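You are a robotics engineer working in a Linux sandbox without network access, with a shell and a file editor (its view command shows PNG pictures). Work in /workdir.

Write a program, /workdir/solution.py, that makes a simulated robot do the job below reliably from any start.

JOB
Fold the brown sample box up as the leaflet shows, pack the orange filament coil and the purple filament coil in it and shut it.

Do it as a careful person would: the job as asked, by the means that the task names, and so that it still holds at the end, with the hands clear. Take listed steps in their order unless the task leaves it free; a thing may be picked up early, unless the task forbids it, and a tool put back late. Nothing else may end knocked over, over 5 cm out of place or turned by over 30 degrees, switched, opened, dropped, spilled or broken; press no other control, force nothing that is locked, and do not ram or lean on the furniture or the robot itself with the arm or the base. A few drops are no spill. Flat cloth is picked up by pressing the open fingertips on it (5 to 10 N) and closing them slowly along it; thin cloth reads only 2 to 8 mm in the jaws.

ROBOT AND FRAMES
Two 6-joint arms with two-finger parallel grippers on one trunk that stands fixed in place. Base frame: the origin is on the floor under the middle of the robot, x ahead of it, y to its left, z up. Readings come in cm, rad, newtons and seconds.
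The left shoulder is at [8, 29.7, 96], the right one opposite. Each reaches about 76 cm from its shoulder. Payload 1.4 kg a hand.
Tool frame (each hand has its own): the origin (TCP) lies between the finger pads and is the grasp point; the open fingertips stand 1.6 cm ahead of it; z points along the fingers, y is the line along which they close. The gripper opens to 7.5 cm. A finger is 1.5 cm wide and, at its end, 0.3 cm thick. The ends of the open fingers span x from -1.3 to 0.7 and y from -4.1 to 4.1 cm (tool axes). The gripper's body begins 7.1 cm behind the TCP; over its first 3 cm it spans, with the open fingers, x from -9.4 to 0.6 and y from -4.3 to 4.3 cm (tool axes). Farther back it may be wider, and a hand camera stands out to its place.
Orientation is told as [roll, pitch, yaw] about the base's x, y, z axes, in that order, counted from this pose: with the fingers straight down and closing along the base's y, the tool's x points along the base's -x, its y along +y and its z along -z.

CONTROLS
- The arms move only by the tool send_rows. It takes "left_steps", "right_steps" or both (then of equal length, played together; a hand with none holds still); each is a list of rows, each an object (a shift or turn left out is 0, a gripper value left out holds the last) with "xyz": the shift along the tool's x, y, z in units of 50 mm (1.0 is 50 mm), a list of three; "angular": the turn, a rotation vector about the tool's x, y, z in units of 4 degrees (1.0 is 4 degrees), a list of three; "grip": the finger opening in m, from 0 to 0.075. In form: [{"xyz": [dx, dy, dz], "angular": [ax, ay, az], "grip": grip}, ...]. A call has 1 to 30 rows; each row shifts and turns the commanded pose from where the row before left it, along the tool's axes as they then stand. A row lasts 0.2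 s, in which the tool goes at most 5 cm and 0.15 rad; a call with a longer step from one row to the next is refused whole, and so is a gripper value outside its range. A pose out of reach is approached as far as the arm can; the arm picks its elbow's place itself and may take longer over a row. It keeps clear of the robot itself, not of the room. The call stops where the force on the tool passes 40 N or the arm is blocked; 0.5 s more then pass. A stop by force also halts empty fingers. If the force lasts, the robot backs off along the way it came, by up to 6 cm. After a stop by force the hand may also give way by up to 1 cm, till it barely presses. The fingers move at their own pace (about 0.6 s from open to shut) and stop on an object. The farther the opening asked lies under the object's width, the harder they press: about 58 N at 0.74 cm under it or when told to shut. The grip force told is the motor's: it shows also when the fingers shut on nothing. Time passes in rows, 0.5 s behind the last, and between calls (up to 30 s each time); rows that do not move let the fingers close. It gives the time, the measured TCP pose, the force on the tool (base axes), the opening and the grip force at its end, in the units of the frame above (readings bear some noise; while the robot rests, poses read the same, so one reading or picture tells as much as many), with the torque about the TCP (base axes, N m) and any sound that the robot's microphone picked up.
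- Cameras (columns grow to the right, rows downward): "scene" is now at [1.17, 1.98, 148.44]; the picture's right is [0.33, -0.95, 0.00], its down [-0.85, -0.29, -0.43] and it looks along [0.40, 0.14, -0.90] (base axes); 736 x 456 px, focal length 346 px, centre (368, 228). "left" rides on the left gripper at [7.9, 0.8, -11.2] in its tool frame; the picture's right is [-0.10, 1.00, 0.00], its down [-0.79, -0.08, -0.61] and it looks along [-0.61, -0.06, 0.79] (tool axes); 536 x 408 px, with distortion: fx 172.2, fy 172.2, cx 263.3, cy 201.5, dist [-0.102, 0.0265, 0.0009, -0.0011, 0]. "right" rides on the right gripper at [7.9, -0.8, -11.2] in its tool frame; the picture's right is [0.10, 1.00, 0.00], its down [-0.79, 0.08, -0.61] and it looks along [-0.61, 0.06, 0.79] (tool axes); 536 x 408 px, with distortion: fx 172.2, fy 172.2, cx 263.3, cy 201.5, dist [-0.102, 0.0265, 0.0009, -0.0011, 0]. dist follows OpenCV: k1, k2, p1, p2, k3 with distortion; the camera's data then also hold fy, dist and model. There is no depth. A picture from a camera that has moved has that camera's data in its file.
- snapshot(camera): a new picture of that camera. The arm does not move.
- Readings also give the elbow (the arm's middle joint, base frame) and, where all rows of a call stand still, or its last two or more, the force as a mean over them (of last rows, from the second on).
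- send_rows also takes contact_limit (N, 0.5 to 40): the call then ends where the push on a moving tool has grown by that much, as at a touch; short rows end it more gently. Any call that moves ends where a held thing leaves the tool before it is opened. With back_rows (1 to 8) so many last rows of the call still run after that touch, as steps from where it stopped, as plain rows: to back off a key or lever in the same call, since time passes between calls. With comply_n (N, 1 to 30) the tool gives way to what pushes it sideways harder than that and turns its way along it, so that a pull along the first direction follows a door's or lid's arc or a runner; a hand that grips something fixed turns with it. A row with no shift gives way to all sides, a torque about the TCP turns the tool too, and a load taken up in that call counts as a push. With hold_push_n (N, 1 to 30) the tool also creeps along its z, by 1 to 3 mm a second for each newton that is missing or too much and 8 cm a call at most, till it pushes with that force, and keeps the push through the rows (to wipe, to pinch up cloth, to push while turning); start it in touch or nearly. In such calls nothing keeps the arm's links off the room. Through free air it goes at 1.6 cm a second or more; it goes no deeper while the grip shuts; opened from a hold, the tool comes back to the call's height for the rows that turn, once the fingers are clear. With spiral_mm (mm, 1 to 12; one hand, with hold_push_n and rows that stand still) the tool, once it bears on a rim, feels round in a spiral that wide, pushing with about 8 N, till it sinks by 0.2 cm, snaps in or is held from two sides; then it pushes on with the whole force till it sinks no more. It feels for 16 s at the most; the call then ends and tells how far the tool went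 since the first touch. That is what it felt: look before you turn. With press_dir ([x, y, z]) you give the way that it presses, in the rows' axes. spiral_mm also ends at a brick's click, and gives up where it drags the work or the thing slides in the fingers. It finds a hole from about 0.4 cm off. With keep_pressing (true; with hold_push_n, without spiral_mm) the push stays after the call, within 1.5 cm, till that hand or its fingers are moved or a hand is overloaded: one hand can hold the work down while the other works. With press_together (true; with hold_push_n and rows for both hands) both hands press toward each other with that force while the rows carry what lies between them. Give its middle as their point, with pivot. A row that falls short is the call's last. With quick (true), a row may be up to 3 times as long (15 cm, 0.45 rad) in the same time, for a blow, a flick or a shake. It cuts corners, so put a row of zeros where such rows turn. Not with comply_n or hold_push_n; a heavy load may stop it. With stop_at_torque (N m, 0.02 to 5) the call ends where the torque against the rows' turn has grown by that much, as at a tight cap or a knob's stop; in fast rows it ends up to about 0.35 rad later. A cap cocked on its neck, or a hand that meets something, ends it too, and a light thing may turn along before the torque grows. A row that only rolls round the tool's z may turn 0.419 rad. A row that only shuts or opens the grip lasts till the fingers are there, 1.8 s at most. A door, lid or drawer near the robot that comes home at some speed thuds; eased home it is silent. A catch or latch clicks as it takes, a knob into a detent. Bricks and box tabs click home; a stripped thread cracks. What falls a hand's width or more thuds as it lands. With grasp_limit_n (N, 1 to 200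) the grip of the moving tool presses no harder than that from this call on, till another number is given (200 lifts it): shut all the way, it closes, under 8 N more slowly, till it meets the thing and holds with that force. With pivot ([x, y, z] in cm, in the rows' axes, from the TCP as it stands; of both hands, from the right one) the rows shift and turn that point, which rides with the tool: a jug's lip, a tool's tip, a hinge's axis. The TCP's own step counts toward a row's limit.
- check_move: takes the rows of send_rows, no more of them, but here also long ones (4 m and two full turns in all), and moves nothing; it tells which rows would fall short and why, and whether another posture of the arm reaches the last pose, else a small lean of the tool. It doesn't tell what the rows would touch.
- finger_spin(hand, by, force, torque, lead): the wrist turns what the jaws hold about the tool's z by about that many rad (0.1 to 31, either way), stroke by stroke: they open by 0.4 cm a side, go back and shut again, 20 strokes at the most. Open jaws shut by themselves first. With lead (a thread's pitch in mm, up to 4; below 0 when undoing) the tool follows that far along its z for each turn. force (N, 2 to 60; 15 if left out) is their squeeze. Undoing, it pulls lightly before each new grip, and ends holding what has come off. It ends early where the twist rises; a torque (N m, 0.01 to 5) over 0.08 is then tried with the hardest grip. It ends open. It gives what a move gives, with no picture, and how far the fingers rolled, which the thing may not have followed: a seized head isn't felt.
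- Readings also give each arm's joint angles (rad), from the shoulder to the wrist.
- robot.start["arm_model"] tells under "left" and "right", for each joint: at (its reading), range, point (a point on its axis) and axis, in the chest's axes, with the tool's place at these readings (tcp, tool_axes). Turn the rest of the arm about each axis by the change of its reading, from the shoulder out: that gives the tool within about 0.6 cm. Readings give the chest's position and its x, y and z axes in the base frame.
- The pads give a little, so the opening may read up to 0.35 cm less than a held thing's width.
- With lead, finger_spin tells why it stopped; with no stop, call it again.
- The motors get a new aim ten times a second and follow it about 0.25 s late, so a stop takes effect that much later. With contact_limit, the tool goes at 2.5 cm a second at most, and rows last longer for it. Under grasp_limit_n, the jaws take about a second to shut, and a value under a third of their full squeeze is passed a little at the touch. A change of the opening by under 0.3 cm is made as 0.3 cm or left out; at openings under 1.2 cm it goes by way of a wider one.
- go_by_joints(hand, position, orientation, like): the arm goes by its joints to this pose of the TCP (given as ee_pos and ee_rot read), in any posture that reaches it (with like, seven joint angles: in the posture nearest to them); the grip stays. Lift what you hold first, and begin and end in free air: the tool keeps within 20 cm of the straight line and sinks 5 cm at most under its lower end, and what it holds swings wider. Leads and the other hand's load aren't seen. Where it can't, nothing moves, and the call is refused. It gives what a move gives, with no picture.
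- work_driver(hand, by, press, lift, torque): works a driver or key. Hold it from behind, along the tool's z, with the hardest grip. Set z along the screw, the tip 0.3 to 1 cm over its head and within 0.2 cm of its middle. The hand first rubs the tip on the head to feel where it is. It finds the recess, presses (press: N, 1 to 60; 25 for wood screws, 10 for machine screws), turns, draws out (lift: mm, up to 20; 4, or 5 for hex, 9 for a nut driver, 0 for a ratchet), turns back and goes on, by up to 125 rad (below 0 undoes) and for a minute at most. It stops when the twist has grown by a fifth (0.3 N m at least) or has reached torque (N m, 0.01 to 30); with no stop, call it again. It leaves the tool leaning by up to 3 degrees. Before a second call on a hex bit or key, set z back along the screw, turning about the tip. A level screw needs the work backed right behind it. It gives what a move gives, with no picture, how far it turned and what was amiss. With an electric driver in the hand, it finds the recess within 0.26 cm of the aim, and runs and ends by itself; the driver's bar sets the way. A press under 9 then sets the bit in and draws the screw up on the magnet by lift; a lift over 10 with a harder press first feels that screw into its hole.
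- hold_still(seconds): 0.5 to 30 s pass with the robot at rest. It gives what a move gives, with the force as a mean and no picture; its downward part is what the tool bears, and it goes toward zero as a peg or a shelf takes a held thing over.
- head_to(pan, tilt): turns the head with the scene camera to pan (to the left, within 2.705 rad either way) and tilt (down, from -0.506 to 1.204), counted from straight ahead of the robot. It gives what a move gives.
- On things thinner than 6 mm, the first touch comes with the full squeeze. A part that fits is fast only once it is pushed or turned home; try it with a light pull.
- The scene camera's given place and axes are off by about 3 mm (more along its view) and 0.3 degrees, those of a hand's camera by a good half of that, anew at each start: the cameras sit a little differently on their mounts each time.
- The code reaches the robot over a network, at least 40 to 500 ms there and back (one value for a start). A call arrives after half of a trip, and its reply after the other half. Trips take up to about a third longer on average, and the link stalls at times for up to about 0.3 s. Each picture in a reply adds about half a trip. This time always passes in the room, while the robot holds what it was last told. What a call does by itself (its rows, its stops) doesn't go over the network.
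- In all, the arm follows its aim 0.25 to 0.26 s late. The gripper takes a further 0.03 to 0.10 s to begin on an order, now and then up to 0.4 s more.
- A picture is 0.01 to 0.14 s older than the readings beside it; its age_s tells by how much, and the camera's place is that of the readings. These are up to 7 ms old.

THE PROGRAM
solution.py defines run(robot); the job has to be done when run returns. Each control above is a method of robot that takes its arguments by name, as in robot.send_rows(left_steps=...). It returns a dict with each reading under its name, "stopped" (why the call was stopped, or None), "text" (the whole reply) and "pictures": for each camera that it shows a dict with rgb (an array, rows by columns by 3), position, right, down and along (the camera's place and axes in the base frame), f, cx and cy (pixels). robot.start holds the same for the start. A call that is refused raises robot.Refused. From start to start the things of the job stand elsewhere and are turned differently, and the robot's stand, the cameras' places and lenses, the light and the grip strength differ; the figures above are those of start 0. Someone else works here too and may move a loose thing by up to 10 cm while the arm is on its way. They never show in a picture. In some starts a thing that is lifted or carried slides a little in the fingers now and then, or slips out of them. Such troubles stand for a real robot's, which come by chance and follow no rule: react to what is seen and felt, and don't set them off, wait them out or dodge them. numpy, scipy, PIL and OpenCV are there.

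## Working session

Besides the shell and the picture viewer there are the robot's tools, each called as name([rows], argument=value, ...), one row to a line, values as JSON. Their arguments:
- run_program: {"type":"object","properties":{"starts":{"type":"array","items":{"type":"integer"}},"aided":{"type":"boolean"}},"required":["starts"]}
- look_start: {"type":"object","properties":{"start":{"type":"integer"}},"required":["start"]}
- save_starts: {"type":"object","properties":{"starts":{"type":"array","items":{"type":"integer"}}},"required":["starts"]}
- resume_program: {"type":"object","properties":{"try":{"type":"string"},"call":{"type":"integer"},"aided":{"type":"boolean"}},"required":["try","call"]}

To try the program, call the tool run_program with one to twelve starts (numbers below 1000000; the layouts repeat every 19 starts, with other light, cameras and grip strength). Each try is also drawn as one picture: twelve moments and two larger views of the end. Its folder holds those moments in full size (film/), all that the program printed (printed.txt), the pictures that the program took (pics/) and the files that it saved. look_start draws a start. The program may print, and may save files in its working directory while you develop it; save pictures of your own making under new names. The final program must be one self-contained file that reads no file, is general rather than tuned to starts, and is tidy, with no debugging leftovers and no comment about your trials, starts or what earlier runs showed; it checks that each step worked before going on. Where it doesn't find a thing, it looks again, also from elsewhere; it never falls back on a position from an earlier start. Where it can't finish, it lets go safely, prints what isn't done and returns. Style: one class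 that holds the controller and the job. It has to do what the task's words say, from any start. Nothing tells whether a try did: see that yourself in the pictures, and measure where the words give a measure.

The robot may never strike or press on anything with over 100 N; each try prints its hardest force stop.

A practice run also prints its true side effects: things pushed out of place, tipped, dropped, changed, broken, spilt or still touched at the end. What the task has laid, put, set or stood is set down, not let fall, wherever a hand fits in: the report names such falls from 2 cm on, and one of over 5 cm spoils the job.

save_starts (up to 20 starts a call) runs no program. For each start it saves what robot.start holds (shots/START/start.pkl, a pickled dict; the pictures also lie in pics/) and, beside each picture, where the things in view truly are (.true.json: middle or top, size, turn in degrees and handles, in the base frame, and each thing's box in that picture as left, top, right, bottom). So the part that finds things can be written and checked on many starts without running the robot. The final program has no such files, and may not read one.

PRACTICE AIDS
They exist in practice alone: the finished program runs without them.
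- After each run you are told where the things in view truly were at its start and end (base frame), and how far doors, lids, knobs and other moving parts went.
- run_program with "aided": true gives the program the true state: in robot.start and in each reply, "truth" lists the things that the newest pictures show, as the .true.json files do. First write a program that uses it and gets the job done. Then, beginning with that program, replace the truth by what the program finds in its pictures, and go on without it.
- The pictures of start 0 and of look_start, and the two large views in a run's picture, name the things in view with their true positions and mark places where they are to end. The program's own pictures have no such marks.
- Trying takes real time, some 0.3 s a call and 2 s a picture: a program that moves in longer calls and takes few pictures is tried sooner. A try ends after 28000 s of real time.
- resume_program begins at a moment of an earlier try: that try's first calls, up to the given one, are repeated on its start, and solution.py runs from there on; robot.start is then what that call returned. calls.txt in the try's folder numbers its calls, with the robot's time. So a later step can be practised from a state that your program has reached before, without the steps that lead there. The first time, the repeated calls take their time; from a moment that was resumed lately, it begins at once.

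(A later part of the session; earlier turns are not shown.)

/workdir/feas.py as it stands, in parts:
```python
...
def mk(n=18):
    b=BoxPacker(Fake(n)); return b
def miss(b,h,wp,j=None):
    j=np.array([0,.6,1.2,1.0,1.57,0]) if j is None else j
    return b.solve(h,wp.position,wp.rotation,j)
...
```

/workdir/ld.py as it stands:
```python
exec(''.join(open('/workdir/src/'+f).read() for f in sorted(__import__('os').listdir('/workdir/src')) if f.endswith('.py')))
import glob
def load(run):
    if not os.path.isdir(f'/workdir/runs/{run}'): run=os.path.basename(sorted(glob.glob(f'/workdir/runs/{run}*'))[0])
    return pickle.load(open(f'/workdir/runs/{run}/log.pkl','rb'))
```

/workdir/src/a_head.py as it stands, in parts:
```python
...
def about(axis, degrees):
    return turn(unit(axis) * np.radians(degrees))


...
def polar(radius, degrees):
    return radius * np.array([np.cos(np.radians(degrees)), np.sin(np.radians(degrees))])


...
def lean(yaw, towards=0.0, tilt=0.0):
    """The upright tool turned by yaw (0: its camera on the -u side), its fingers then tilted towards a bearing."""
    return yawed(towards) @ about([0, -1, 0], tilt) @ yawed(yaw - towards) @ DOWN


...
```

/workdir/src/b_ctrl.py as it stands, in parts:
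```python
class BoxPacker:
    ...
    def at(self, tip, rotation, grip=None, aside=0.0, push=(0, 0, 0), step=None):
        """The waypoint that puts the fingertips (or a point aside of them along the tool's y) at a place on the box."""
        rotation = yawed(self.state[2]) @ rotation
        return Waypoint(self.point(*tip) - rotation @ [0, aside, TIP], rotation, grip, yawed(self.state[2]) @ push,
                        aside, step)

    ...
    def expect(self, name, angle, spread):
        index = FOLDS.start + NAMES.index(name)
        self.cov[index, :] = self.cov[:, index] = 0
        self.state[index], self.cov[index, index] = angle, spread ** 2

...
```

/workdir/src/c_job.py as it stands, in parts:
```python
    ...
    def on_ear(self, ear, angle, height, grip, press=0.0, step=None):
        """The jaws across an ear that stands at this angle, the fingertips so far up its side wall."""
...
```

run_program(starts=[12,16,2,13,31,35], aided=true)

```text
start 12: the program ran to its end; ended at 414 s after 177 calls; force stops 0; side effects: none; picture: runs/055_start12/film.png
truly, at the start (base frame, cm): brown sample box middle [36.4, 14.1, 74.2], turned -5.0 degrees; orange filament coil middle [32.3, -21.4, 74.8], turned 78.0 degrees; brown sample box inside top [36.4, 14.3, 74.3], turned -5.0 degrees; purple filament coil middle [61.8, -16.3, 74.8], turned -154.0 degrees; brown sample box left side middle [25.9, 15.0, 74.2], turned to -0.0 degrees (shut 90.0, open 0.0); brown sample box left front ear middle [25.0, 4.3, 74.2], turned to 0.0 degrees (shut 90.0, open 0.0); brown sample box front wall middle [35.5, 3.1, 74.2], turned to 0.0 degrees (shut 90.0, open 0.0); brown sample box wall top middle [35.2, -0.1, 74.2], turned to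 -0.0 degrees (shut 90.0, open 0.0); brown sample box inner wall middle [35.0, -3.3, 74.2], turned to -0.0 degrees (shut 90.0, open 0.0); brown sample box left back ear middle [26.8, 25.7, 74.2], turned to -0.0 degrees (shut 90.0, open 0.0); brown sample box back wall middle [37.3, 25.2, 74.2], turned to -0.1 degrees (shut 90.0, open 0.0); brown sample box right side middle [46.9, 13.3, 74.2], turned to -0.0 degrees (shut 90.0, open 0.0); brown sample box right front ear middle [46.0, 2.5, 74.2], turned to 0.0 degrees (shut 90.0, open 0.0); brown sample box right back ear middle [47.8, 24.0, 74.2], turned to -0.0 degrees (shut 90.0, open 0.0); brown sample box lid middle [38.2, 35.7, 74.2], turned to 0.0 degrees (shut 90.0, open 0.0); brown sample box left lid wing middle [28.8, 36.8, 74.2], turned to -0.0 degrees (shut 90.0, open 0.0)
truly, at the end (base frame, cm): brown sample box middle [37.7, 8.0, 74.1], turned 2.0 degrees; orange filament coil middle [32.3, -21.4, 74.8], turned 78.0 degrees; brown sample box inside top [37.7, 8.2, 74.3], turned 2.0 degrees; purple filament coil middle [61.8, -16.3, 74.8], turned -154.0 degrees; brown sample box left front ear middle [32.6, -0.6, 77.6], turned to 77.4 degrees (shut 90.0, open 0.0); brown sample box right front ear middle [43.7, -1.0, 77.5], turned to 60.5 degrees (shut 90.0, open 0.0); brown sample box inner wall middle [38.3, -7.6, 77.2], turned to 33.8 degrees (shut 90.0, open 0.0); brown sample box left back ear middle [31.7, 16.9, 77.5], turned to 63.8 degrees (shut 90.0, open 0.0); brown sample box right back ear middle [42.7, 16.7, 77.5], turned to 77.5 degrees (shut 90.0, open 0.0); brown sample box front wall middle [38.1, -3.0, 74.2], turned to 0.1 degrees (shut 90.0, open 0.0); brown sample box wall top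 middle [38.3, -6.2, 74.4], turned to 33.5 degrees (shut 90.0, open 0.0); brown sample box back wall middle [37.3, 19.1, 74.1], turned to -0.0 degrees (shut 90.0, open 0.0); brown sample box left side middle [29.5, 7.7, 77.0], turned to 78.3 degrees (shut 90.0, open 0.0); brown sample box right side middle [45.9, 8.3, 77.0], turned to 79.6 degrees (shut 90.0, open 0.0); brown sample box lid middle [36.9, 29.6, 74.1], turned to -0.0 degrees (shut 90.0, open 0.0); brown sample box left lid wing middle [27.4, 29.6, 74.2], turned to 0.2 degrees (shut 90.0, open 0.0)
truly, parts that move: brown sample box left side turns from 90 (shut) to 0 (open) degrees: -0 at the start, -0 to 143.7 on the way, 78.3 at the end; brown sample box left front ear turns from 90 (shut) to 0 (open) degrees: 0 at the start, -19.6 to 150.5 on the way, 77.4 at the end; brown sample box front wall turns from 90 (shut) to 0 (open) degrees: 0 at the start, -1.5 to 5.4 on the way, 0.1 at the end; brown sample box wall top turns from 90 (shut) to 0 (open) degrees: -0 at the start, -0.7 to 110.6 on the way, 33.5 at the end; brown sample box inner wall turns from 90 (shut) to 0 (open) degrees: -0 at the start, -0 to 74.9 on the way, 33.8 at the end; brown sample box left back ear turns from 90 (shut) to 0 (open) degrees: -0 at the start, -19.6 to 158.8 on the way, 63.8 at the end; brown sample box back wall turns from 90 (shut) to 0 (open) degrees: -0.1 at the start, -1.5 to 0.8 on the way, -0 at the end; brown sample box right side turns from 90 (shut) to 0 (open) degrees: -0 at the start, -0 to 139.7 on the way, 79.6 at the end
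clicked False

start 16: the program ran to its end; ended at 440 s after 199 calls; force stops 0; side effects: none; picture: runs/055_start16/film.png
truly, at the start (base frame, cm): brown sample box middle [38.9, 18.0, 74.1], turned 15.0 degrees; orange filament coil middle [33.9, -20.4, 74.8], turned -92.0 degrees; brown sample box inside top [38.9, 18.2, 74.3], turned 15.0 degrees; purple filament coil middle [50.0, -16.6, 74.8], turned 62.0 degrees; brown sample box left side middle [28.7, 15.3, 74.1], turned to -0.0 degrees (shut 90.0, open 0.0); brown sample box left front ear middle [31.5, 4.9, 74.1], turned to -0.0 degrees (shut 90.0, open 0.0); brown sample box left back ear middle [26.0, 25.7, 74.1], turned to 0.0 degrees (shut 90.0, open 0.0); brown sample box front wall middle [41.7, 7.3, 74.1], turned to -0.0 degrees (shut 90.0, open 0.0); brown sample box back wall middle [36.1, 28.7, 74.1], turned to -0.0 degrees (shut 90.0, open 0.0); brown sample box wall top middle [42.6, 4.2, 74.1], turned to -0.0 degrees (shut 90.0, open 0.0); brown sample box inner wall middle [43.4, 1.1, 74.1], turned to -0.0 degrees (shut 90.0, open 0.0); brown sample box right side middle [49.1, 20.7, 74.1], turned to -0.0 degrees (shut 90.0, open 0.0); brown sample box right front ear middle [51.9, 10.3, 74.1], turned to -0.0 degrees (shut 90.0, open 0.0); brown sample box right back ear middle [46.4, 31.1, 74.1], turned to 0.0 degrees (shut 90.0, open 0.0); brown sample box left lid wing middle [24.2, 36.9, 74.1], turned to 0.0 degrees (shut 90.0, open 0.0); brown sample box lid middle [33.4, 38.9, 74.1], turned to -0.0 degrees (shut 90.0, open 0.0)
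truly, at the end (base frame, cm): brown sample box middle [39.4, 6.8, 74.1], turned 2.0 degrees; orange filament coil middle [33.9, -20.4, 74.8], turned -92.0 degrees; brown sample box inside top [39.4, 7.0, 74.3], turned 2.0 degrees; purple filament coil middle [50.0, -16.6, 74.8], turned 62.0 degrees; brown sample box left front ear middle [34.2, -1.9, 77.6], turned to 77.1 degrees (shut 90.0, open 0.0); brown sample box right front ear middle [45.3, -1.4, 77.7], turned to 77.3 degrees (shut 90.0, open 0.0); brown sample box inner wall middle [40.0, -8.5, 77.3], turned to 41.3 degrees (shut 90.0, open 0.0); brown sample box left back ear middle [33.0, 16.0, 77.5], turned to 56.9 degrees (shut 90.0, open 0.0); brown sample box front wall middle [39.8, -4.2, 74.2], turned to 0.3 degrees (shut 90.0, open 0.0); brown sample box right back ear middle [44.6, 15.5, 77.7], turned to 77.9 degrees (shut 90.0, open 0.0); brown sample box wall top middle [40.0, -7.4, 74.4], turned to 32.6 degrees (shut 90.0, open 0.0); brown sample box back wall middle [38.9, 17.9, 74.1], turned to -0.0 degrees (shut 90.0, open 0.0); brown sample box left side middle [31.0, 6.5, 77.0], turned to 76.5 degrees (shut 90.0, open 0.0); brown sample box right side middle [47.7, 7.2, 77.0], turned to 75.3 degrees (shut 90.0, open 0.0); brown sample box lid middle [38.5, 28.4, 74.2], turned to 0.1 degrees (shut 90.0, open 0.0); brown sample box left lid wing middle [29.0, 28.4, 74.2], turned to 0.2 degrees (shut 90.0, open 0.0)
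truly, parts that move: brown sample box left side turns from 90 (shut) to 0 (open) degrees: -0 at the start, -0 to 143.7 on the way, 76.5 at the end; brown sample box left front ear turns from 90 (shut) to 0 (open) degrees: -0 at the start, -19.7 to 149.6 on the way, 77.1 at the end; brown sample box left back ear turns from 90 (shut) to 0 (open) degrees: 0 at the start, -19.6 to 158.7 on the way, 56.9 at the end; brown sample box front wall turns from 90 (shut) to 0 (open) degrees: -0 at the start, -1.2 to 9.2 on the way, 0.3 at the end; brown sample box back wall turns from 90 (shut) to 0 (open) degrees: -0 at the start, -2.5 to 0.5 on the way, -0 at the end; brown sample box wall top turns from 90 (shut) to 0 (open) degrees: -0 at the start, -0.6 to 113 on the way, 32.6 at the end; brown sample box inner wall turns from 90 (shut) to 0 (open) degrees: -0 at the start, -0 to 95.2 on the way, 41.3 at the end; brown sample box right side turns from 90 (shut) to 0 (open) degrees: -0 at the start, -0 to 140.8 on the way, 75.3 at the end
clicked False

start 2: the program ran to its end; ended at 475 s after 177 calls; force stops 0; side effects: none; picture: runs/055_start2/film.png
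truly, at the start (base frame, cm): brown sample box middle [43.1, 3.7, 74.1], turned -8.0 degrees; orange filament coil middle [42.2, -23.3, 74.8], turned -42.0 degrees; brown sample box inside top [43.1, 3.9, 74.3], turned -8.0 degrees; purple filament coil middle [64.9, -17.3, 74.8], turned 81.0 degrees; brown sample box left back ear middle [34.2, 15.8, 74.1], turned to 0.0 degrees (shut 90.0, open 0.0); brown sample box left side middle [32.7, 5.2, 74.1], turned to -0.0 degrees (shut 90.0, open 0.0); brown sample box back wall middle [44.7, 14.7, 74.1], turned to -0.0 degrees (shut 90.0, open 0.0); brown sample box left lid wing middle [36.8, 26.8, 74.1], turned to 0.0 degrees (shut 90.0, open 0.0); brown sample box left front ear middle [31.2, -5.5, 74.1], turned to -0.0 degrees (shut 90.0, open 0.0); brown sample box inner wall middle [40.7, -13.6, 74.1], turned to -0.0 degrees (shut 90.0, open 0.0); brown sample box lid middle [46.1, 25.1, 74.1], turned to 0.0 degrees (shut 90.0, open 0.0); brown sample box wall top middle [41.1, -10.5, 74.1], turned to -0.0 degrees (shut 90.0, open 0.0); brown sample box front wall middle [41.6, -7.3, 74.1], turned to -0.0 degrees (shut 90.0, open 0.0); brown sample box right back ear middle [55.1, 12.9, 74.1], turned to 0.0 degrees (shut 90.0, open 0.0); brown sample box right side middle [53.6, 2.2, 74.1], turned to -0.0 degrees (shut 90.0, open 0.0); brown sample box right lid wing middle [55.5, 24.2, 74.1], turned to 0.0 degrees (shut 90.0, open 0.0)
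truly, at the end (base frame, cm): brown sample box middle [36.1, 10.2, 74.2], turned 29.0 degrees; orange filament coil middle [42.2, -23.3, 74.8], turned -42.0 degrees; brown sample box inside top [36.0, 10.3, 74.3], turned 29.0 degrees; purple filament coil middle [64.9, -17.3, 74.8], turned 81.0 degrees; brown sample box left front ear middle [35.6, -0.5, 77.5], turned to 63.9 degrees (shut 90.0, open 0.0); brown sample box right back ear middle [36.9, 19.9, 77.6], turned to 83.4 degrees (shut 90.0, open 0.0); brown sample box inner wall middle [43.7, -3.7, 77.0], turned to 39.1 degrees (shut 90.0, open 0.0); brown sample box right side middle [43.3, 14.1, 77.0], turned to 78.3 degrees (shut 90.0, open 0.0); brown sample box front wall middle [41.4, 0.5, 74.1], turned to 0.0 degrees (shut 90.0, open 0.0); brown sample box wall top middle [43.0, -2.4, 74.3], turned to 24.8 degrees (shut 90.0, open 0.0); brown sample box right front ear middle [44.9, 5.4, 77.6], turned to 78.9 degrees (shut 90.0, open 0.0); brown sample box left back ear middle [27.5, 14.8, 77.5], turned to 83.4 degrees (shut 90.0, open 0.0); brown sample box back wall middle [30.8, 19.9, 74.2], turned to 0.0 degrees (shut 90.0, open 0.0); brown sample box left side middle [28.9, 6.2, 77.0], turned to 79.8 degrees (shut 90.0, open 0.0); brown sample box right lid wing middle [33.8, 34.0, 74.2], turned to 0.3 degrees (shut 90.0, open 0.0); brown sample box lid middle [25.7, 29.1, 74.1], turned to -0.0 degrees (shut 90.0, open 0.0)
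truly, parts that move: brown sample box left back ear turns from 90 (shut) to 0 (open) degrees: 0 at the start, -16.7 to 159 on the way, 83.4 at the end; brown sample box left side turns from 90 (shut) to 0 (open) degrees: -0 at the start, -0 to 142.5 on the way, 79.8 at the end; brown sample box back wall turns from 90 (shut) to 0 (open) degrees: -0 at the start, -2.3 to 0.6 on the way, 0 at the end; brown sample box left lid wing turns from 90 (shut) to 0 (open) degrees: 0 at the start, 0 to 0.8 on the way, 0.6 at the end; brown sample box left front ear turns from 90 (shut) to 0 (open) degrees: -0 at the start, -16.8 to 150.1 on the way, 63.9 at the end; brown sample box inner wall turns from 90 (shut) to 0 (open) degrees: -0 at the start, -0 to 95.8 on the way, 39.1 at the end; brown sample box lid turns from 90 (shut) to 0 (open) degrees: 0 at the start, -0.7 to 0.4 on the way, -0 at the end; brown sample box wall top turns from 90 (shut) to 0 (open) degrees: -0 at the start, -0.6 to 85 on the way, 24.8 at the end
clicked False

start 13: the program ran to its end; ended at 359 s after 161 calls; force stops 0; side effects: sample box back is still touched; sample box right front ear is still touched; picture: runs/055_start13/film.png
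truly, at the start (base frame, cm): brown sample box middle [51.3, 15.1, 74.1], turned 33.0 degrees; orange filament coil middle [48.6, -16.8, 74.8], turned -157.0 degrees; brown sample box inside top [51.2, 15.3, 74.3], turned 33.0 degrees; purple filament coil middle [65.6, -14.6, 74.8], turned -63.0 degrees; brown sample box left back ear middle [36.6, 18.4, 74.1], turned to 0.0 degrees (shut 90.0, open 0.0); brown sample box left lid wing middle [31.5, 28.4, 74.1], turned to 0.0 degrees (shut 90.0, open 0.0); brown sample box back wall middle [45.3, 24.4, 74.1], turned to -0.0 degrees (shut 90.0, open 0.0); brown sample box left side middle [42.4, 9.4, 74.1], turned to -0.0 degrees (shut 90.0, open 0.0); brown sample box lid middle [39.6, 33.3, 74.1], turned to -0.0 degrees (shut 90.0, open 0.0); brown sample box lid flap middle [34.1, 41.7, 74.1], turned to 0.0 degrees (shut 90.0, open 0.0); brown sample box right back ear middle [54.3, 29.9, 74.1], turned to 0.0 degrees (shut 90.0, open 0.0); brown sample box right lid wing middle [47.3, 38.7, 74.1], turned to 0.0 degrees (shut 90.0, open 0.0); brown sample box left front ear middle [48.3, 0.4, 74.1], turned to -0.0 degrees (shut 90.0, open 0.0); brown sample box right side middle [60.2, 20.9, 74.1], turned to -0.0 degrees (shut 90.0, open 0.0); brown sample box front wall middle [57.3, 5.8, 74.1], turned to -0.0 degrees (shut 90.0, open 0.0); brown sample box wall top middle [59.1, 3.1, 74.1], turned to -0.0 degrees (shut 90.0, open 0.0)
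truly, at the end (base frame, cm): brown sample box middle [43.9, 9.8, 74.2], turned 0.0 degrees; orange filament coil middle [48.6, -16.8, 74.8], turned -157.0 degrees; brown sample box inside top [43.9, 9.9, 74.3], turned 0.0 degrees; purple filament coil middle [65.6, -14.6, 74.8], turned -63.0 degrees; brown sample box back wall middle [43.9, 20.8, 74.1], turned to 0.3 degrees (shut 90.0, open 0.0); brown sample box right front ear middle [51.8, -1.0, 77.1], turned to -0.5 degrees (shut 90.0, open 0.0); brown sample box left back ear middle [38.5, 18.0, 77.5], turned to 82.2 degrees (shut 90.0, open 0.0); brown sample box right back ear middle [48.9, 18.0, 77.3], turned to 81.7 degrees (shut 90.0, open 0.0); brown sample box inner wall middle [43.8, -6.8, 76.6], turned to 27.6 degrees (shut 90.0, open 0.0); brown sample box wall top middle [43.8, -4.5, 74.4], turned to 19.2 degrees (shut 90.0, open 0.0); brown sample box front wall middle [43.8, -1.3, 74.2], turned to -0.0 degrees (shut 90.0, open 0.0); brown sample box lid middle [43.9, 31.4, 74.2], turned to 0.0 degrees (shut 90.0, open 0.0); brown sample box right side middle [51.8, 9.8, 77.1], turned to 84.6 degrees (shut 90.0, open 0.0); brown sample box left lid wing middle [34.4, 31.8, 74.2], turned to 0.1 degrees (shut 90.0, open 0.0); brown sample box left side middle [35.7, 9.8, 77.1], turned to 79.2 degrees (shut 90.0, open 0.0); brown sample box right lid wing middle [53.3, 31.7, 74.2], turned to 0.3 degrees (shut 90.0, open 0.0)
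truly, parts that move: brown sample box left back ear turns from 90 (shut) to 0 (open) degrees: 0 at the start, -12.2 to 158.8 on the way, 82.2 at the end; brown sample box left lid wing turns from 90 (shut) to 0 (open) degrees: 0 at the start, 0 to 0.2 on the way, 0.1 at the end; brown sample box back wall turns from 90 (shut) to 0 (open) degrees: -0 at the start, -0.7 to 0.6 on the way, 0.3 at the end; brown sample box left side turns from 90 (shut) to 0 (open) degrees: -0 at the start, -0 to 140.7 on the way, 79.2 at the end; brown sample box lid turns from 90 (shut) to 0 (open) degrees: -0 at the start, -0.2 to 0.3 on the way, 0 at the end; brown sample box lid flap turns from 90 (shut) to 0 (open) degrees: 0 at the start, 0 to 0 on the way, 0 at the end; brown sample box right back ear turns from 90 (shut) to 0 (open) degrees: 0 at the start, -10.5 to 158 on the way, 81.7 at the end; brown sample box right lid wing turns from 90 (shut) to 0 (open) degrees: 0 at the start, 0 to 0.3 on the way, 0.3 at the end
EXCEPTION

start 31: the program ran to its end; ended at 413 s after 178 calls; force stops 1, the hardest at 40 N; side effects: none; picture: runs/055_start31/film.png
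truly, at the start (base frame, cm): brown sample box middle [36.4, 14.1, 74.2], turned -5.0 degrees; orange filament coil middle [32.3, -21.4, 74.8], turned 78.0 degrees; brown sample box inside top [36.4, 14.3, 74.3], turned -5.0 degrees; purple filament coil middle [61.8, -16.3, 74.8], turned -154.0 degrees; brown sample box left side middle [25.9, 15.0, 74.2], turned to -0.0 degrees (shut 90.0, open 0.0); brown sample box left front ear middle [25.0, 4.3, 74.2], turned to 0.0 degrees (shut 90.0, open 0.0); brown sample box front wall middle [35.5, 3.1, 74.2], turned to 0.0 degrees (shut 90.0, open 0.0); brown sample box left back ear middle [26.8, 25.7, 74.2], turned to -0.0 degrees (shut 90.0, open 0.0); brown sample box back wall middle [37.3, 25.2, 74.2], turned to -0.1 degrees (shut 90.0, open 0.0); brown sample box wall top middle [35.2, -0.1, 74.2], turned to -0.0 degrees (shut 90.0, open 0.0); brown sample box right side middle [46.9, 13.3, 74.2], turned to -0.0 degrees (shut 90.0, open 0.0); brown sample box inner wall middle [35.0, -3.3, 74.2], turned to -0.0 degrees (shut 90.0, open 0.0); brown sample box right front ear middle [46.0, 2.5, 74.2], turned to 0.0 degrees (shut 90.0, open 0.0); brown sample box right back ear middle [47.8, 24.0, 74.2], turned to -0.0 degrees (shut 90.0, open 0.0); brown sample box lid middle [38.2, 35.7, 74.2], turned to 0.0 degrees (shut 90.0, open 0.0); brown sample box left lid wing middle [28.8, 36.8, 74.2], turned to -0.0 degrees (shut 90.0, open 0.0)
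truly, at the end (base frame, cm): brown sample box middle [39.5, 8.6, 74.1], turned -2.0 degrees; orange filament coil middle [32.3, -21.4, 74.8], turned 78.0 degrees; brown sample box inside top [39.5, 8.8, 74.3], turned -2.0 degrees; purple filament coil middle [61.8, -16.3, 74.8], turned -154.0 degrees; brown sample box left front ear middle [33.7, 0.4, 77.6], turned to 77.4 degrees (shut 90.0, open 0.0); brown sample box left back ear middle [34.1, 17.9, 77.5], turned to 64.1 degrees (shut 90.0, open 0.0); brown sample box right front ear middle [44.5, 0.0, 77.5], turned to 77.9 degrees (shut 90.0, open 0.0); brown sample box inner wall middle [38.9, -6.9, 77.2], turned to 38.9 degrees (shut 90.0, open 0.0); brown sample box front wall middle [39.0, -2.5, 74.2], turned to 0.1 degrees (shut 90.0, open 0.0); brown sample box right back ear middle [45.1, 16.6, 77.5], turned to 82.6 degrees (shut 90.0, open 0.0); brown sample box wall top middle [38.9, -5.6, 74.3], turned to 30.3 degrees (shut 90.0, open 0.0); brown sample box back wall middle [39.9, 19.7, 74.1], turned to -0.0 degrees (shut 90.0, open 0.0); brown sample box left side middle [31.2, 8.9, 77.0], turned to 77.8 degrees (shut 90.0, open 0.0); brown sample box right side middle [47.6, 8.3, 77.0], turned to 79.6 degrees (shut 90.0, open 0.0); brown sample box lid middle [40.3, 30.2, 74.1], turned to -0.0 degrees (shut 90.0, open 0.0); brown sample box left lid wing middle [30.9, 30.9, 74.2], turned to 0.2 degrees (shut 90.0, open 0.0)
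truly, parts that move: brown sample box left side turns from 90 (shut) to 0 (open) degrees: -0 at the start, -0 to 143.5 on the way, 77.8 at the end; brown sample box left front ear turns from 90 (shut) to 0 (open) degrees: 0 at the start, -19.1 to 150.5 on the way, 77.4 at the end; brown sample box front wall turns from 90 (shut) to 0 (open) degrees: 0 at the start, -0.9 to 4.6 on the way, 0.1 at the end; brown sample box left back ear turns from 90 (shut) to 0 (open) degrees: -0 at the start, -19.1 to 159.1 on the way, 64.1 at the end; brown sample box back wall turns from 90 (shut) to 0 (open) degrees: -0.1 at the start, -2.3 to 0.5 on the way, -0 at the end; brown sample box wall top turns from 90 (shut) to 0 (open) degrees: -0 at the start, -0.6 to 107.4 on the way, 30.3 at the end; brown sample box right side turns from 90 (shut) to 0 (open) degrees: -0 at the start, -0 to 140.2 on the way, 79.6 at the end; brown sample box inner wall turns from 90 (shut) to 0 (open) degrees: -0 at the start, -0 to 93.5 on the way, 38.9 at the end
clicked False

start 35: the program ran to its end; ended at 425 s after 190 calls; force stops 0; side effects: none; picture: runs/055_start35/film.png
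truly, at the start (base frame, cm): brown sample box middle [38.9, 18.0, 74.1], turned 15.0 degrees; orange filament coil middle [33.9, -20.4, 74.8], turned -92.0 degrees; brown sample box inside top [38.9, 18.2, 74.3], turned 15.0 degrees; purple filament coil middle [50.0, -16.6, 74.8], turned 62.0 degrees; brown sample box left side middle [28.7, 15.3, 74.1], turned to -0.0 degrees (shut 90.0, open 0.0); brown sample box back wall middle [36.1, 28.7, 74.1], turned to -0.0 degrees (shut 90.0, open 0.0); brown sample box left back ear middle [26.0, 25.7, 74.1], turned to 0.0 degrees (shut 90.0, open 0.0); brown sample box right side middle [49.1, 20.7, 74.1], turned to -0.0 degrees (shut 90.0, open 0.0); brown sample box front wall middle [41.7, 7.3, 74.1], turned to -0.0 degrees (shut 90.0, open 0.0); brown sample box left front ear middle [31.5, 4.9, 74.1], turned to -0.0 degrees (shut 90.0, open 0.0); brown sample box right back ear middle [46.4, 31.1, 74.1], turned to 0.0 degrees (shut 90.0, open 0.0); brown sample box lid middle [33.4, 38.9, 74.1], turned to -0.0 degrees (shut 90.0, open 0.0); brown sample box left lid wing middle [24.2, 36.9, 74.1], turned to 0.0 degrees (shut 90.0, open 0.0); brown sample box wall top middle [42.6, 4.2, 74.1], turned to -0.0 degrees (shut 90.0, open 0.0); brown sample box right front ear middle [51.9, 10.3, 74.1], turned to -0.0 degrees (shut 90.0, open 0.0); brown sample box inner wall middle [43.4, 1.1, 74.1], turned to -0.0 degrees (shut 90.0, open 0.0)
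truly, at the end (base frame, cm): brown sample box middle [38.2, 6.9, 74.1], turned 7.0 degrees; orange filament coil middle [33.9, -20.4, 74.8], turned -92.0 degrees; brown sample box inside top [38.2, 7.0, 74.3], turned 7.0 degrees; purple filament coil middle [50.0, -16.6, 74.8], turned 62.0 degrees; brown sample box left front ear middle [33.8, -2.5, 77.6], turned to 71.9 degrees (shut 90.0, open 0.0); brown sample box inner wall middle [40.1, -8.5, 77.2], turned to 38.0 degrees (shut 90.0, open 0.0); brown sample box right front ear middle [45.1, -1.6, 77.5], turned to 61.0 degrees (shut 90.0, open 0.0); brown sample box left back ear middle [31.5, 15.2, 77.5], turned to 63.9 degrees (shut 90.0, open 0.0); brown sample box right back ear middle [42.6, 15.9, 77.6], turned to 77.3 degrees (shut 90.0, open 0.0); brown sample box front wall middle [39.6, -4.1, 74.2], turned to 0.1 degrees (shut 90.0, open 0.0); brown sample box wall top middle [40.0, -7.3, 74.4], turned to 32.8 degrees (shut 90.0, open 0.0); brown sample box back wall middle [36.9, 17.9, 74.1], turned to -0.0 degrees (shut 90.0, open 0.0); brown sample box left side middle [30.1, 5.9, 77.0], turned to 78.1 degrees (shut 90.0, open 0.0); brown sample box right side middle [46.4, 7.9, 77.0], turned to 77.8 degrees (shut 90.0, open 0.0); brown sample box lid middle [35.6, 28.3, 74.1], turned to 0.0 degrees (shut 90.0, open 0.0); brown sample box left lid wing middle [26.2, 27.5, 74.2], turned to 0.2 degrees (shut 90.0, open 0.0)
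truly, parts that move: brown sample box left side turns from 90 (shut) to 0 (open) degrees: -0 at the start, -0 to 142.6 on the way, 78.1 at the end; brown sample box back wall turns from 90 (shut) to 0 (open) degrees: -0 at the start, -0.6 to 0.6 on the way, -0 at the end; brown sample box left back ear turns from 90 (shut) to 0 (open) degrees: 0 at the start, -16.8 to 158.6 on the way, 63.9 at the end; brown sample box right side turns from 90 (shut) to 0 (open) degrees: -0 at the start, -0 to 138.9 on the way, 77.8 at the end; brown sample box front wall turns from 90 (shut) to 0 (open) degrees: -0 at the start, -1.3 to 4.1 on the way, 0.1 at the end; brown sample box left front ear turns from 90 (shut) to 0 (open) degrees: -0 at the start, -16.8 to 150.3 on the way, 71.9 at the end; brown sample box right back ear turns from 90 (shut) to 0 (open) degrees: 0 at the start, -8.5 to 159 on the way, 77.3 at the end; brown sample box lid turns from 90 (shut) to 0 (open) degrees: -0 at the start, -0.4 to 0.3 on the way, 0 at the end
clicked False
```

```bash
cd /workdir; for r in runs/055*; do echo == $r; grep -B1 -E "^(PRIED|CREASED|SIDES|EARS|RAISED|LOCK)" $r/trace.txt | grep -v '^--' | sed 's/.*TRUE//' | cut -c1-170; grep -A12 Traceback $r/trace.txt | tail -4; grep -i "click" $r/trace.txt; done
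```

```text
== runs/055_start12
#36 t=78 L(-2.0,-11.5,9.0) d(-0.3,0.3,0.1) F(6,-5,0) g7.5 inner=28 | box(38.4,18.4,-0.4)
PRIED 36
 top=19 inner=25 | box(38.2,15.5,0.7)
CREASED 56
 top=22 inner=26 Sn=80 EnF=-6? EnB=-6 Sf=80 | box(38.1,15.1,-0.7)
SIDES 115
 top=19 inner=26 Sn=82? EnF=78 EnB=82 Sf=80 EfF=76 EfB=82 | box(37.7,9.1,3.1)
EARS 151
#162 t=383 R(0,-6.0,4.6) d(0.2,0.4,0.5) F(-4,-1,6) g6.2 top=69 inner=64 Sn=82 EnF=78 EnB=82 Sf=80 EfF=76 EfB=82 | box(37.8,9.0,2.9)
RAISED 162
#176 t=414 L(0,7.7,10.0) d(0.1,0,0.3) F(0,0,-3) g6.0 R(0,-7.8,9.0) d(-1.0,-2.0,-0.2) F(-1,0,-3) g3.0 top=34 inner=34 Sn=78 EnF=77 EnB=64 Sf=80 EfF=60 EfB=78 | box(37.7,8.
LOCK 176 False
== runs/055_start13
 inner=35 | box(43.6,18.2,1.8)
PRIED 43
 top=19 inner=28 | box(43.2,15.9,0.7)
CREASED 63
 top=21 inner=29 Sn=78 Sf=79 | box(40.5,15.9,-1.1)
SIDES 128
    ~~~~~~~~~~^^^^^^^^^^^^^^^^^^^^^^^^^^^^
  File "solution.py", line 831, in fold_ear
    self.move(**{hand: [self.on_ear(ear, start, 6.5, gap), self.on_ear(ear, start, height, gap, step=1),
    ~~~~~~~~~^^^^^^^^^^^^^^^^^^^^^^^^^^^^^^^^^^^^^^^^^^^^^^^^^^^^^^^^^^^^^^^^^^^^^^^^^^^^^^^^^^^^^^^^^^^
== runs/055_start16
#48 t=83 L(-2.0,-11.5,9.0) d(-0.2,0.2,0.2) F(5,-4,1) g7.5 inner=28 | box(38.5,18.8,4.5)
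PRIED 48
 top=20 inner=30 | box(37.8,15.4,1.6)
CREASED 68
 top=22 inner=32 Sn=82 EnF=-6 EnB=-6 Sf=80 | box(38.0,15.6,-3.1)
SIDES 137
 top=20 inner=30 Sn=83? EnF=78 EnB=82 Sf=81 EfF=77 EfB=82 | box(38.8,9.6,3.6)
EARS 173
#184 t=407 R(0,-6.0,4.6) d(0,0.3,0.5) F(-5,-1,5) g6.4 top=66 inner=77 Sn=83 EnF=78 EnB=82 Sf=80 EfF=78 EfB=82 | box(38.9,9.5,3.6)
RAISED 184
#198 t=440 L(0,7.7,10.0) d(-0.1,0.1,0) F(-1,0,-2) g6.0 R(0,-7.8,9.0) d(-0.8,-3.1,-0.3) F(-1,0,-4) g3.0 top=33 inner=41 Sn=76 EnF=77 EnB=57 Sf=75 EfF=77 EfB=78 | box(39.4,
LOCK 198 False
== runs/055_start2
#32 t=78 L(-2.0,-11.5,9.0) d(0,0.3,0) F(6,-4,1) g7.5 inner=29 | box(39.2,17.3,-3.3)
PRIED 32
 top=14 inner=28 | box(38.5,16.2,0.7)
CREASED 54
 top=17 inner=30 Sn=82 EnF=-4 EnB=-4 Sf=82 | box(37.8,15.9,-1.6)
SIDES 115
 top=15 inner=28 Sn=84? EnF=79 EnB=84 Sf=82 EfF=79 EfB=83 | box(39.5,9.6,3.8)
EARS 151
#162 t=437 R(0,-6.0,4.6) d(0.1,0.3,0.5) F(-5,-2,5) g6.4 top=48 inner=76 Sn=84 EnF=79 EnB=84 Sf=82 EfF=79 EfB=83 | box(39.6,9.5,3.8)
RAISED 162
#176 t=474 L(0,7.7,10.0) d(-0.1,0,-0.1) F(-1,0,-2) g6.0 R(0,-7.8,9.0) d(-0.9,-2.6,-0.4) F(-1,1,-4) g3.0 top=25 inner=39 Sn=80 EnF=64 EnB=83 Sf=78 EfF=79 EfB=83 | box(36.1
LOCK 176 False
== runs/055_start31
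#32 t=64 L(-2.0,-11.5,9.0) d(-0.2,0.4,0.1) F(4,-3,0) g7.5 inner=28 | box(38.1,18.1,-0.2)
PRIED 32
 top=18 inner=28 | box(37.9,16.1,0.5)
CREASED 52
 top=20 inner=30 Sn=80 EnF=-5? EnB=-5 Sf=80 | box(37.4,15.9,-1.1)
SIDES 116
 top=18 inner=29 Sn=81? EnF=78 EnB=82 Sf=81 EfF=78 EfB=82 | box(38.6,9.6,2.9)
EARS 152
#163 t=380 R(0,-6.0,4.6) d(0.2,0.2,0.6) F(-4,-1,6) g6.2 top=58 inner=70 Sn=81 EnF=78 EnB=82 Sf=81 EfF=78 EfB=82 | box(38.7,9.5,3.1)
RAISED 163
#177 t=413 L(0,7.7,10.0) d(0.1,0.1,-0.1) F(0,-1,-2) g6.0 R(0,-7.8,9.0) d(-0.7,-2.0,-0.2) F(-1,1,-2) g3.0 top=30 inner=39 Sn=78 EnF=77 EnB=64 Sf=80 EfF=78 EfB=83 | box(39.
LOCK 177 False
== runs/055_start35
 inner=37 | box(38.4,19.3,4.0)
PRIED 43
 top=20 inner=27 | box(37.8,16.0,0.7)
CREASED 63
 top=22 inner=29 Sn=80 EnF=-3 EnB=-3 Sf=79 | box(37.6,15.4,-0.4)
SIDES 128
 top=20 inner=28 Sn=82? EnF=78 EnB=82 Sf=79 EfF=79 EfB=82 | box(38.4,9.6,6.2)
EARS 164
#175 t=392 R(0,-6.0,4.6) d(0,0.3,0.5) F(-5,0,4) g6.4 top=64 inner=72 Sn=82 EnF=78 EnB=82 Sf=79 EfF=79 EfB=79 | box(38.4,9.5,6.5)
RAISED 175
#189 t=425 L(0,7.7,10.0) d(-0.1,0,0) F(-1,0,-1) g6.0 R(0,-7.8,9.0) d(-1.0,-3.3,-0.3) F(-1,0,-3) g3.0 top=33 inner=38 Sn=78 EnF=72 EnB=64 Sf=78 EfF=61 EfB=77 | box(38.2,6.
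LOCK 189 False
```

```bash
cd /workdir; python3 tr.py 055_start12 37 56 t; echo; python3 tr.py 055_start2 33 54 t; echo; python3 tr.py 055_start13 150 161 ts; tail -3 runs/055_start13/trace.txt; grep -c "" runs/055_start13/trace.txt; cat feas.py | head -30
```

```text
#37 L(-2.0,-14.4,0.3) d(0.2,-0.2,0) F(1,-5,18) g1.6 top=13 inner=70
#38 L(-2.0,-13.9,0.3) d(0.2,-0.6,0) F(2,-4,19) g0.4 top=18 inner=75
#39 L(-2.0,-13.9,0.4) d(0,0.1,0) F(0,0,20) g0.3 top=80 inner=72
#40 L(-2.0,-14.0,0.3) d(-0.1,-0.4,0.3) F(-2,1,10) g0.3 top=50 inner=57
#41 L(-2.0,-13.9,0.2) d(0.2,-0.3,-0.1) F(3,-4,19) g1.3 top=41 inner=40
#42 L(-2.0,-13.9,0.3) d(0.3,0,0) F(1,-4,18) g0.3 top=66 inner=25
#43 L(-2.0,-13.9,0.4) d(0.1,0.4,-0.1) F(2,2,21) g0.3 top=106 inner=46
#44 L(-2.0,-14.0,0.3) d(0.1,0,0.3) F(-4,2,11) g0.3 top=76 inner=33
#45 L(-2.0,-13.9,0.2) d(0.4,0,-0.1) F(3,-3,18) g1.3 top=56 box(38.5,18.8,0)
#46 L(-2.0,-13.9,0.3) d(0.4,0.2,0) F(1,-3,18) g0.3 top=78 inner=11
#47 L(-2.0,-13.9,0.4) d(0.2,0.5,-0.1) F(0,3,22) g0.3 top=111 inner=40
#48 L(-2.0,-14.0,0.3) d(0.1,0.1,0.3) F(-2,2,10) g0.3 top=81 inner=27
#49 L(-2.0,-14.0,0.3) d(-0.1,-0.4,0.8) F(-2,2,-1) g0.3  box(38.4,18.4,-0.5)
#50 L(-2.0,-14.0,0.3) d(-0.1,-0.2,0.5) F(-5,5,4) g0.3 inner=24 box(38.1,16.2,0)
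#51 L(-2.0,-14.4,8.0) d(-0.1,0,-0.2) F(0,1,-1) g3.8 top=61 inner=30
#52 see l 0.73 err(-0.2,-0.3,0.0)
#54 L(-2.0,-14.6,0.8) d(-0.1,0.6,-0.2) F(-4,2,15) g7.2 top=0 inner=12 box(38.2,15.7,0.7)
#55 L(-2.0,-12.9,8.5) d(0.5,-0.4,0.2) F(1,1,-2) g4.0 top=19 inner=25
#56 see l 0.58 err(-0.3,0.1,-0.3) top:61/19 inner:-20/25
CREASED 56

#34 L(-2.0,-14.4,0.3) d(0.7,-0.2,0.1) F(3,-4,18) g1.4 top=5 inner=73 box(39.5,17.9,-2.9)
#35 L(-2.0,-13.9,0.3) d(0.7,-0.2,0) F(2,-1,20) g0.2 top=0 inner=87
#36 L(-2.0,-13.9,0.4) d(0.6,0.5,-0.1) F(-1,1,21) g0.2 top=52 inner=96
#37 L(-2.0,-14.0,0.3) d(0.5,0,0.2) F(-2,2,11) g0.2 top=19 inner=87
#38 L(-2.0,-13.9,0.2) d(0.8,-0.2,0) F(3,-3,20) g1.4 top=9 inner=66 front=-3 box(39.4,18.4,-2.5) tilt1
#39 L(-2.0,-13.9,0.3) d(0.7,0.4,0) F(3,-3,19) g0.3 top=12 inner=79 box(39.4,18.4,-2.5) tilt1
#40 L(-2.0,-13.9,0.4) d(0.6,0.9,-0.1) F(0,5,22) g0.2 top=62 inner=87 front=0
#41 L(-2.0,-14.0,0.3) d(0.7,0.2,0.3) F(-3,2,10) g0.2 top=24 inner=81
#42 L(-2.0,-13.9,0.2) d(0.8,0.1,0) F(3,-2,19) g1.4 inner=53
#43 L(-2.0,-13.9,0.3) d(0.7,0.6,0) F(3,-2,19) g0.6 top=29 inner=59
#44 L(-2.0,-13.9,0.4) d(0.6,1.0,-0.2) F(1,5,23) g0.4 top=85 inner=67
#45 L(-2.0,-14.0,0.3) d(0.7,0,0.3) F(-2,3,11) g0.3 top=55 inner=54 box(39.6,17.7,-2.7)
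#46 L(-2.0,-14.0,0.3) d(0.2,-0.4,0.7) F(-4,3,0) g0.3 inner=50 box(39.1,17.5,-2.9) tilt1
#47 L(-2.0,-14.0,0.3) d(0.2,-0.1,0.6) F(-5,5,3) g0.3  box(38.4,16.5,0.4)
#48 L(-2.0,-14.4,8.0) d(0,0,-0.4) F(-1,1,-2) g3.8 top=44
#50 see l 0.78 err(0.0,-0.3,-0.6) top:60/44 inner:35/50
#52 L(-2.0,-14.6,0.8) d(-0.1,0.6,-0.1) F(-4,2,16) g7.2 top=0 inner=12
#53 L(-2.0,-12.9,8.5) d(0.3,-0.5,0.4) F(-1,1,-2) g4.0 top=14 inner=28
#54 see l 0.65 err(-0.1,-0.1,-0.2) top:44/14 inner:-11/28
CREASED 54

#150 L(-5.3,-8.0,9.5) d(-0.3,0.3,-0.1) F(1,0,-4) g3.0 Sn=79 EnF=79
#152 L(0.1,12.0,12.0) d(-0.5,0.1,-0.1) F(0,1,-3) g0.0
#153 R(5.9,-17.1,3.0) d(-0.2,0.3,0) F(6,1,-2) g0.2  box(43.8,9.8,-0.7)
#154 R(5.0,-20.1,12.2) d(0.1,-0.2,-0.2) F(0,0,-2) g4.5
#155 L(-0.2,12.6,9.9) d(0,0.1,-0.4) F(6,0,-1) g0.0
#157 L(0,11.0,0.3) d(-0.2,0.1,0) F(1,-1,6) g0.0
#158 L(0,11.0,0.3) d(-0.4,0.2,-0.3) F(1,-1,18) g0.0
#159 R(5.9,-14.0,9.9) d(0.1,0.3,0.2) F(-1,0,1) g3.5 MISS 3.9
TEXT stopped in row 7 (right hand): the held thing left the tool; CMD=MEAS
#161 R(8.4,-12.0,4.1) d(0,0,0) F(-3,-1,0) g0.3 MISS 0.5 Sf=85
Traceback (most recent call last):
File "solution.py", line 1159, in run
try: experiment(d)
File "solution.py", line 1202, in experiment
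prelude(d)
~~~~~~~^^^
File "solution.py", line 1192, in prelude
d.fold_ear('right',('ear',1,-1),150,0)
~~~~~~~~~~^^^^^^^^^^^^^^^^^^^^^^^^^^^^
File "solution.py", line 831, in fold_ear
self.move(**{hand: [self.on_ear(ear, start, 6.5, gap), self.on_ear(ear, start, height, gap, step=1),
~~~~~~~~~^^^^^^^^^^^^^^^^^^^^^^^^^^^^^^^^^^^^^^^^^^^^^^^^^^^^^^^^^^^^^^^^^^^^^^^^^^^^^^^^^^^^^^^^^^^
File "solution.py", line 456, in move
self.play({hand: self.plan(hand, points, step) for hand, points in zip(HANDS, (left, right)) if points}, **options)
~~~~~~~~~^^^^^^^^^^^^^^^^^^^^^^^^^^^^^^^^^^^^^^^^^^^^^^^^^^^^^^^^^^^^^^^^^^^^^^^^^^^^^^^^^^^^^^^^^^^^^^^^^^^^^^^^^^
File "solution.py", line 1110, in play
if ok: raise ok
File "solution.py", line 1103, in play
try: BoxPacker.play(s,plans,**kw); ok=None
File "solution.py", line 445, in play
raise Halted(stopped or "out of reach")
<run_path>.Halted: stopped in row 7 (right hand): the held thing left the tool; the commanded pose is now the measured one

    raise Halted(stopped or "out of reach")
<run_path>.Halted: stopped in row 7 (right hand): the held thing left the tool; the commanded pose is now the measured one

188
exec(open('/workdir/ld.py').read())
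class Fake:
    Refused=Exception
    def __init__(s,n=18): s.start=pickle.load(open(f'/workdir/shots/{n}/start.pkl','rb'))
def mk(n=18):
    b=BoxPacker(Fake(n)); return b
def miss(b,h,wp,j=None):
    j=np.array([0,.6,1.2,1.0,1.57,0]) if j is None else j
    return b.solve(h,wp.position,wp.rotation,j)
if __name__=='__main__':
    b=mk(); print(b.arms['left'].limits.T, b.aim)
    for h in HANDS:
      for yaw in (-90,90):
        print(h,yaw,'max tilt toward -x with tips at w=3; rows y, cols x=26..50')
        for y in (-10,0,10,20,30,45):
            row=[]
            for x in range(26,52,4):
                b.state[:3]=x,y,0; best=-9; j=b.aim[h]
                for t in range(0,80,5):
                    j,m=miss(b,h,b.at((0,0,3),lean(yaw,180,t)),j)
                    if m<.3: best=t
                row.append(best)
            print(y,row)
```

```bash
cd /workdir; python3 tr.py 055_start12 162 168 t; echo; python3 tr.py 055_start2 163 168 t; echo;  python3 tr.py 055_start16 185 190 t; cat > f6.py <<'E'
exec(open('/workdir/feas.py').read().split("if __name__")[0])
b=mk()
for X,Y in ((38,9),(39.5,9),(38,6),(43.5,9)):
    b.state[:3]=X,Y,0
    for pitch in (-12,-22,-32):
        j=np.array([.6,.6,1.2,1.0,1.57,0]); best=None
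        for roll in range(-40,50,3):
            out,up=polar(5.81,70)+polar(4,90+roll)
            j,m=miss(b,'right',b.at((0,-8.15-out,up),lean(0,-90,roll)@about([0,1,0],pitch)),j)
            if m<.3: best=roll
        print(X,Y,pitch,best)
b.expect(('side',1),80,1)
for X,Y in ((38,9),(39.5,9),(39.5,7),(41,7)):
    b.state[:3]=X,Y,0; j=np.array([.6,.6,1.2,1.0,1.57,0]); o=[]
    for a,h in ((0,9),(0,3.9),(30,3.9),(60,3.9),(90,3.9),(120,3.9),(150,3.9),(80,9)):
        j,m=miss(b,'right',b.on_ear(('ear',1,-1),a,h,0),j); o.append(round(m,1))
    print(X,Y,o)
E
python3 f6.py
```

```text
#162 R(0,-6.0,4.6) d(0.2,0.4,0.5) F(-4,-1,6) g6.2 top=69 inner=64
RAISED 162
#163 L(0,7.7,10.0) d(-0.4,0.2,0) F(6,-2,0) g7.5
#164 see l 0.65 err(0.0,0.1,0.0) front:89/0 top:19/70 inner:29/66
#165 L(0,7.7,6.2) d(-0.8,-0.3,-1.4) F(0,1,2) g7.5 EnB=73 EfB=78
#166 L(0,7.5,5.4) d(-1.4,-0.4,-1.6) F(0,2,3) g5.1
#167 R(0,-6.1,3.6) d(-1.3,-1.7,-1.7) F(-5,-2,1) g5.3 top=34 inner=34 EnB=68 box(37.8,8.3,2.4)
#168 R(0,-6.2,3.2) d(-1.7,-2.1,-1.9) F(-5,-3,2) g4.6

#163 L(0,7.7,10.0) d(-0.5,0.2,-0.2) F(6,-1,-0) g7.5
#164 see l 0.56 err(0.0,0.0,0.0) front:88/0 top:15/47 inner:17/77
#165 L(0,7.7,6.2) d(0,-1.0,0.1) F(-1,0,12) g7.4 EnB=95 Sf=85 EfB=97
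#166 L(0,7.5,5.4) d(0.5,-2.1,0.1) F(-2,1,12) g5.1 EnB=84 Sf=92 EfB=115
#167 R(0,-6.1,3.6) d(-1.7,-1.8,-1.9) F(-5,-4,1) g5.2 top=25 inner=40
#168 R(0,-6.2,3.2) d(-2.0,-2.2,-2.1) F(-6,-4,3) g4.6

#185 L(0,7.7,10.0) d(-0.4,0.2,-0.2) F(5,-1,-1) g7.5 inner=80 EfF=81 box(39.0,8.8,3.6)
#186 see l 0.58 err(0.0,0.6,0.0) front:89/0 top:20/67 inner:34/80
#187 L(0,7.7,6.2) d(-1.4,-0.4,-1.7) F(0,1,3) g7.5 EnB=74 EfB=78
#188 L(0,7.5,5.4) d(-1.5,-0.6,-1.7) F(0,0,2) g5.1
#189 R(0,-6.1,3.6) d(-0.6,-0.4,-0.5) F(-4,-1,4) g5.4 EnB=62 box(38.9,7.4,3.8)
#190 R(0,-6.2,3.2) d(-1.8,-2.2,-1.9) F(-5,-5,1) g4.4 top=33 inner=42 EfF=77
38 9 -12 23
38 9 -22 29
38 9 -32 38
39.5 9 -12 20
39.5 9 -22 29
39.5 9 -32 38
38 6 -12 29
38 6 -22 35
38 6 -32 44
43.5 9 -12 14
43.5 9 -22 26
43.5 9 -32 35
38 9 [np.float64(0.0), np.float64(0.0), np.float64(0.0), np.float64(0.0), np.float64(0.0), np.float64(0.0), np.float64(0.7), np.float64(0.0)]
39.5 9 [np.float64(0.0), np.float64(0.0), np.float64(0.0), np.float64(0.0), np.float64(0.0), np.float64(0.0), np.float64(1.4), np.float64(0.0)]
39.5 7 [np.float64(0.0), np.float64(0.0), np.float64(0.0), np.float64(0.0), np.float64(0.0), np.float64(0.0), np.float64(0.5), np.float64(0.0)]
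41 7 [np.float64(0.0), np.float64(0.0), np.float64(0.0), np.float64(0.0), np.float64(0.0), np.float64(0.0), np.float64(1.3), np.float64(0.0)]
```

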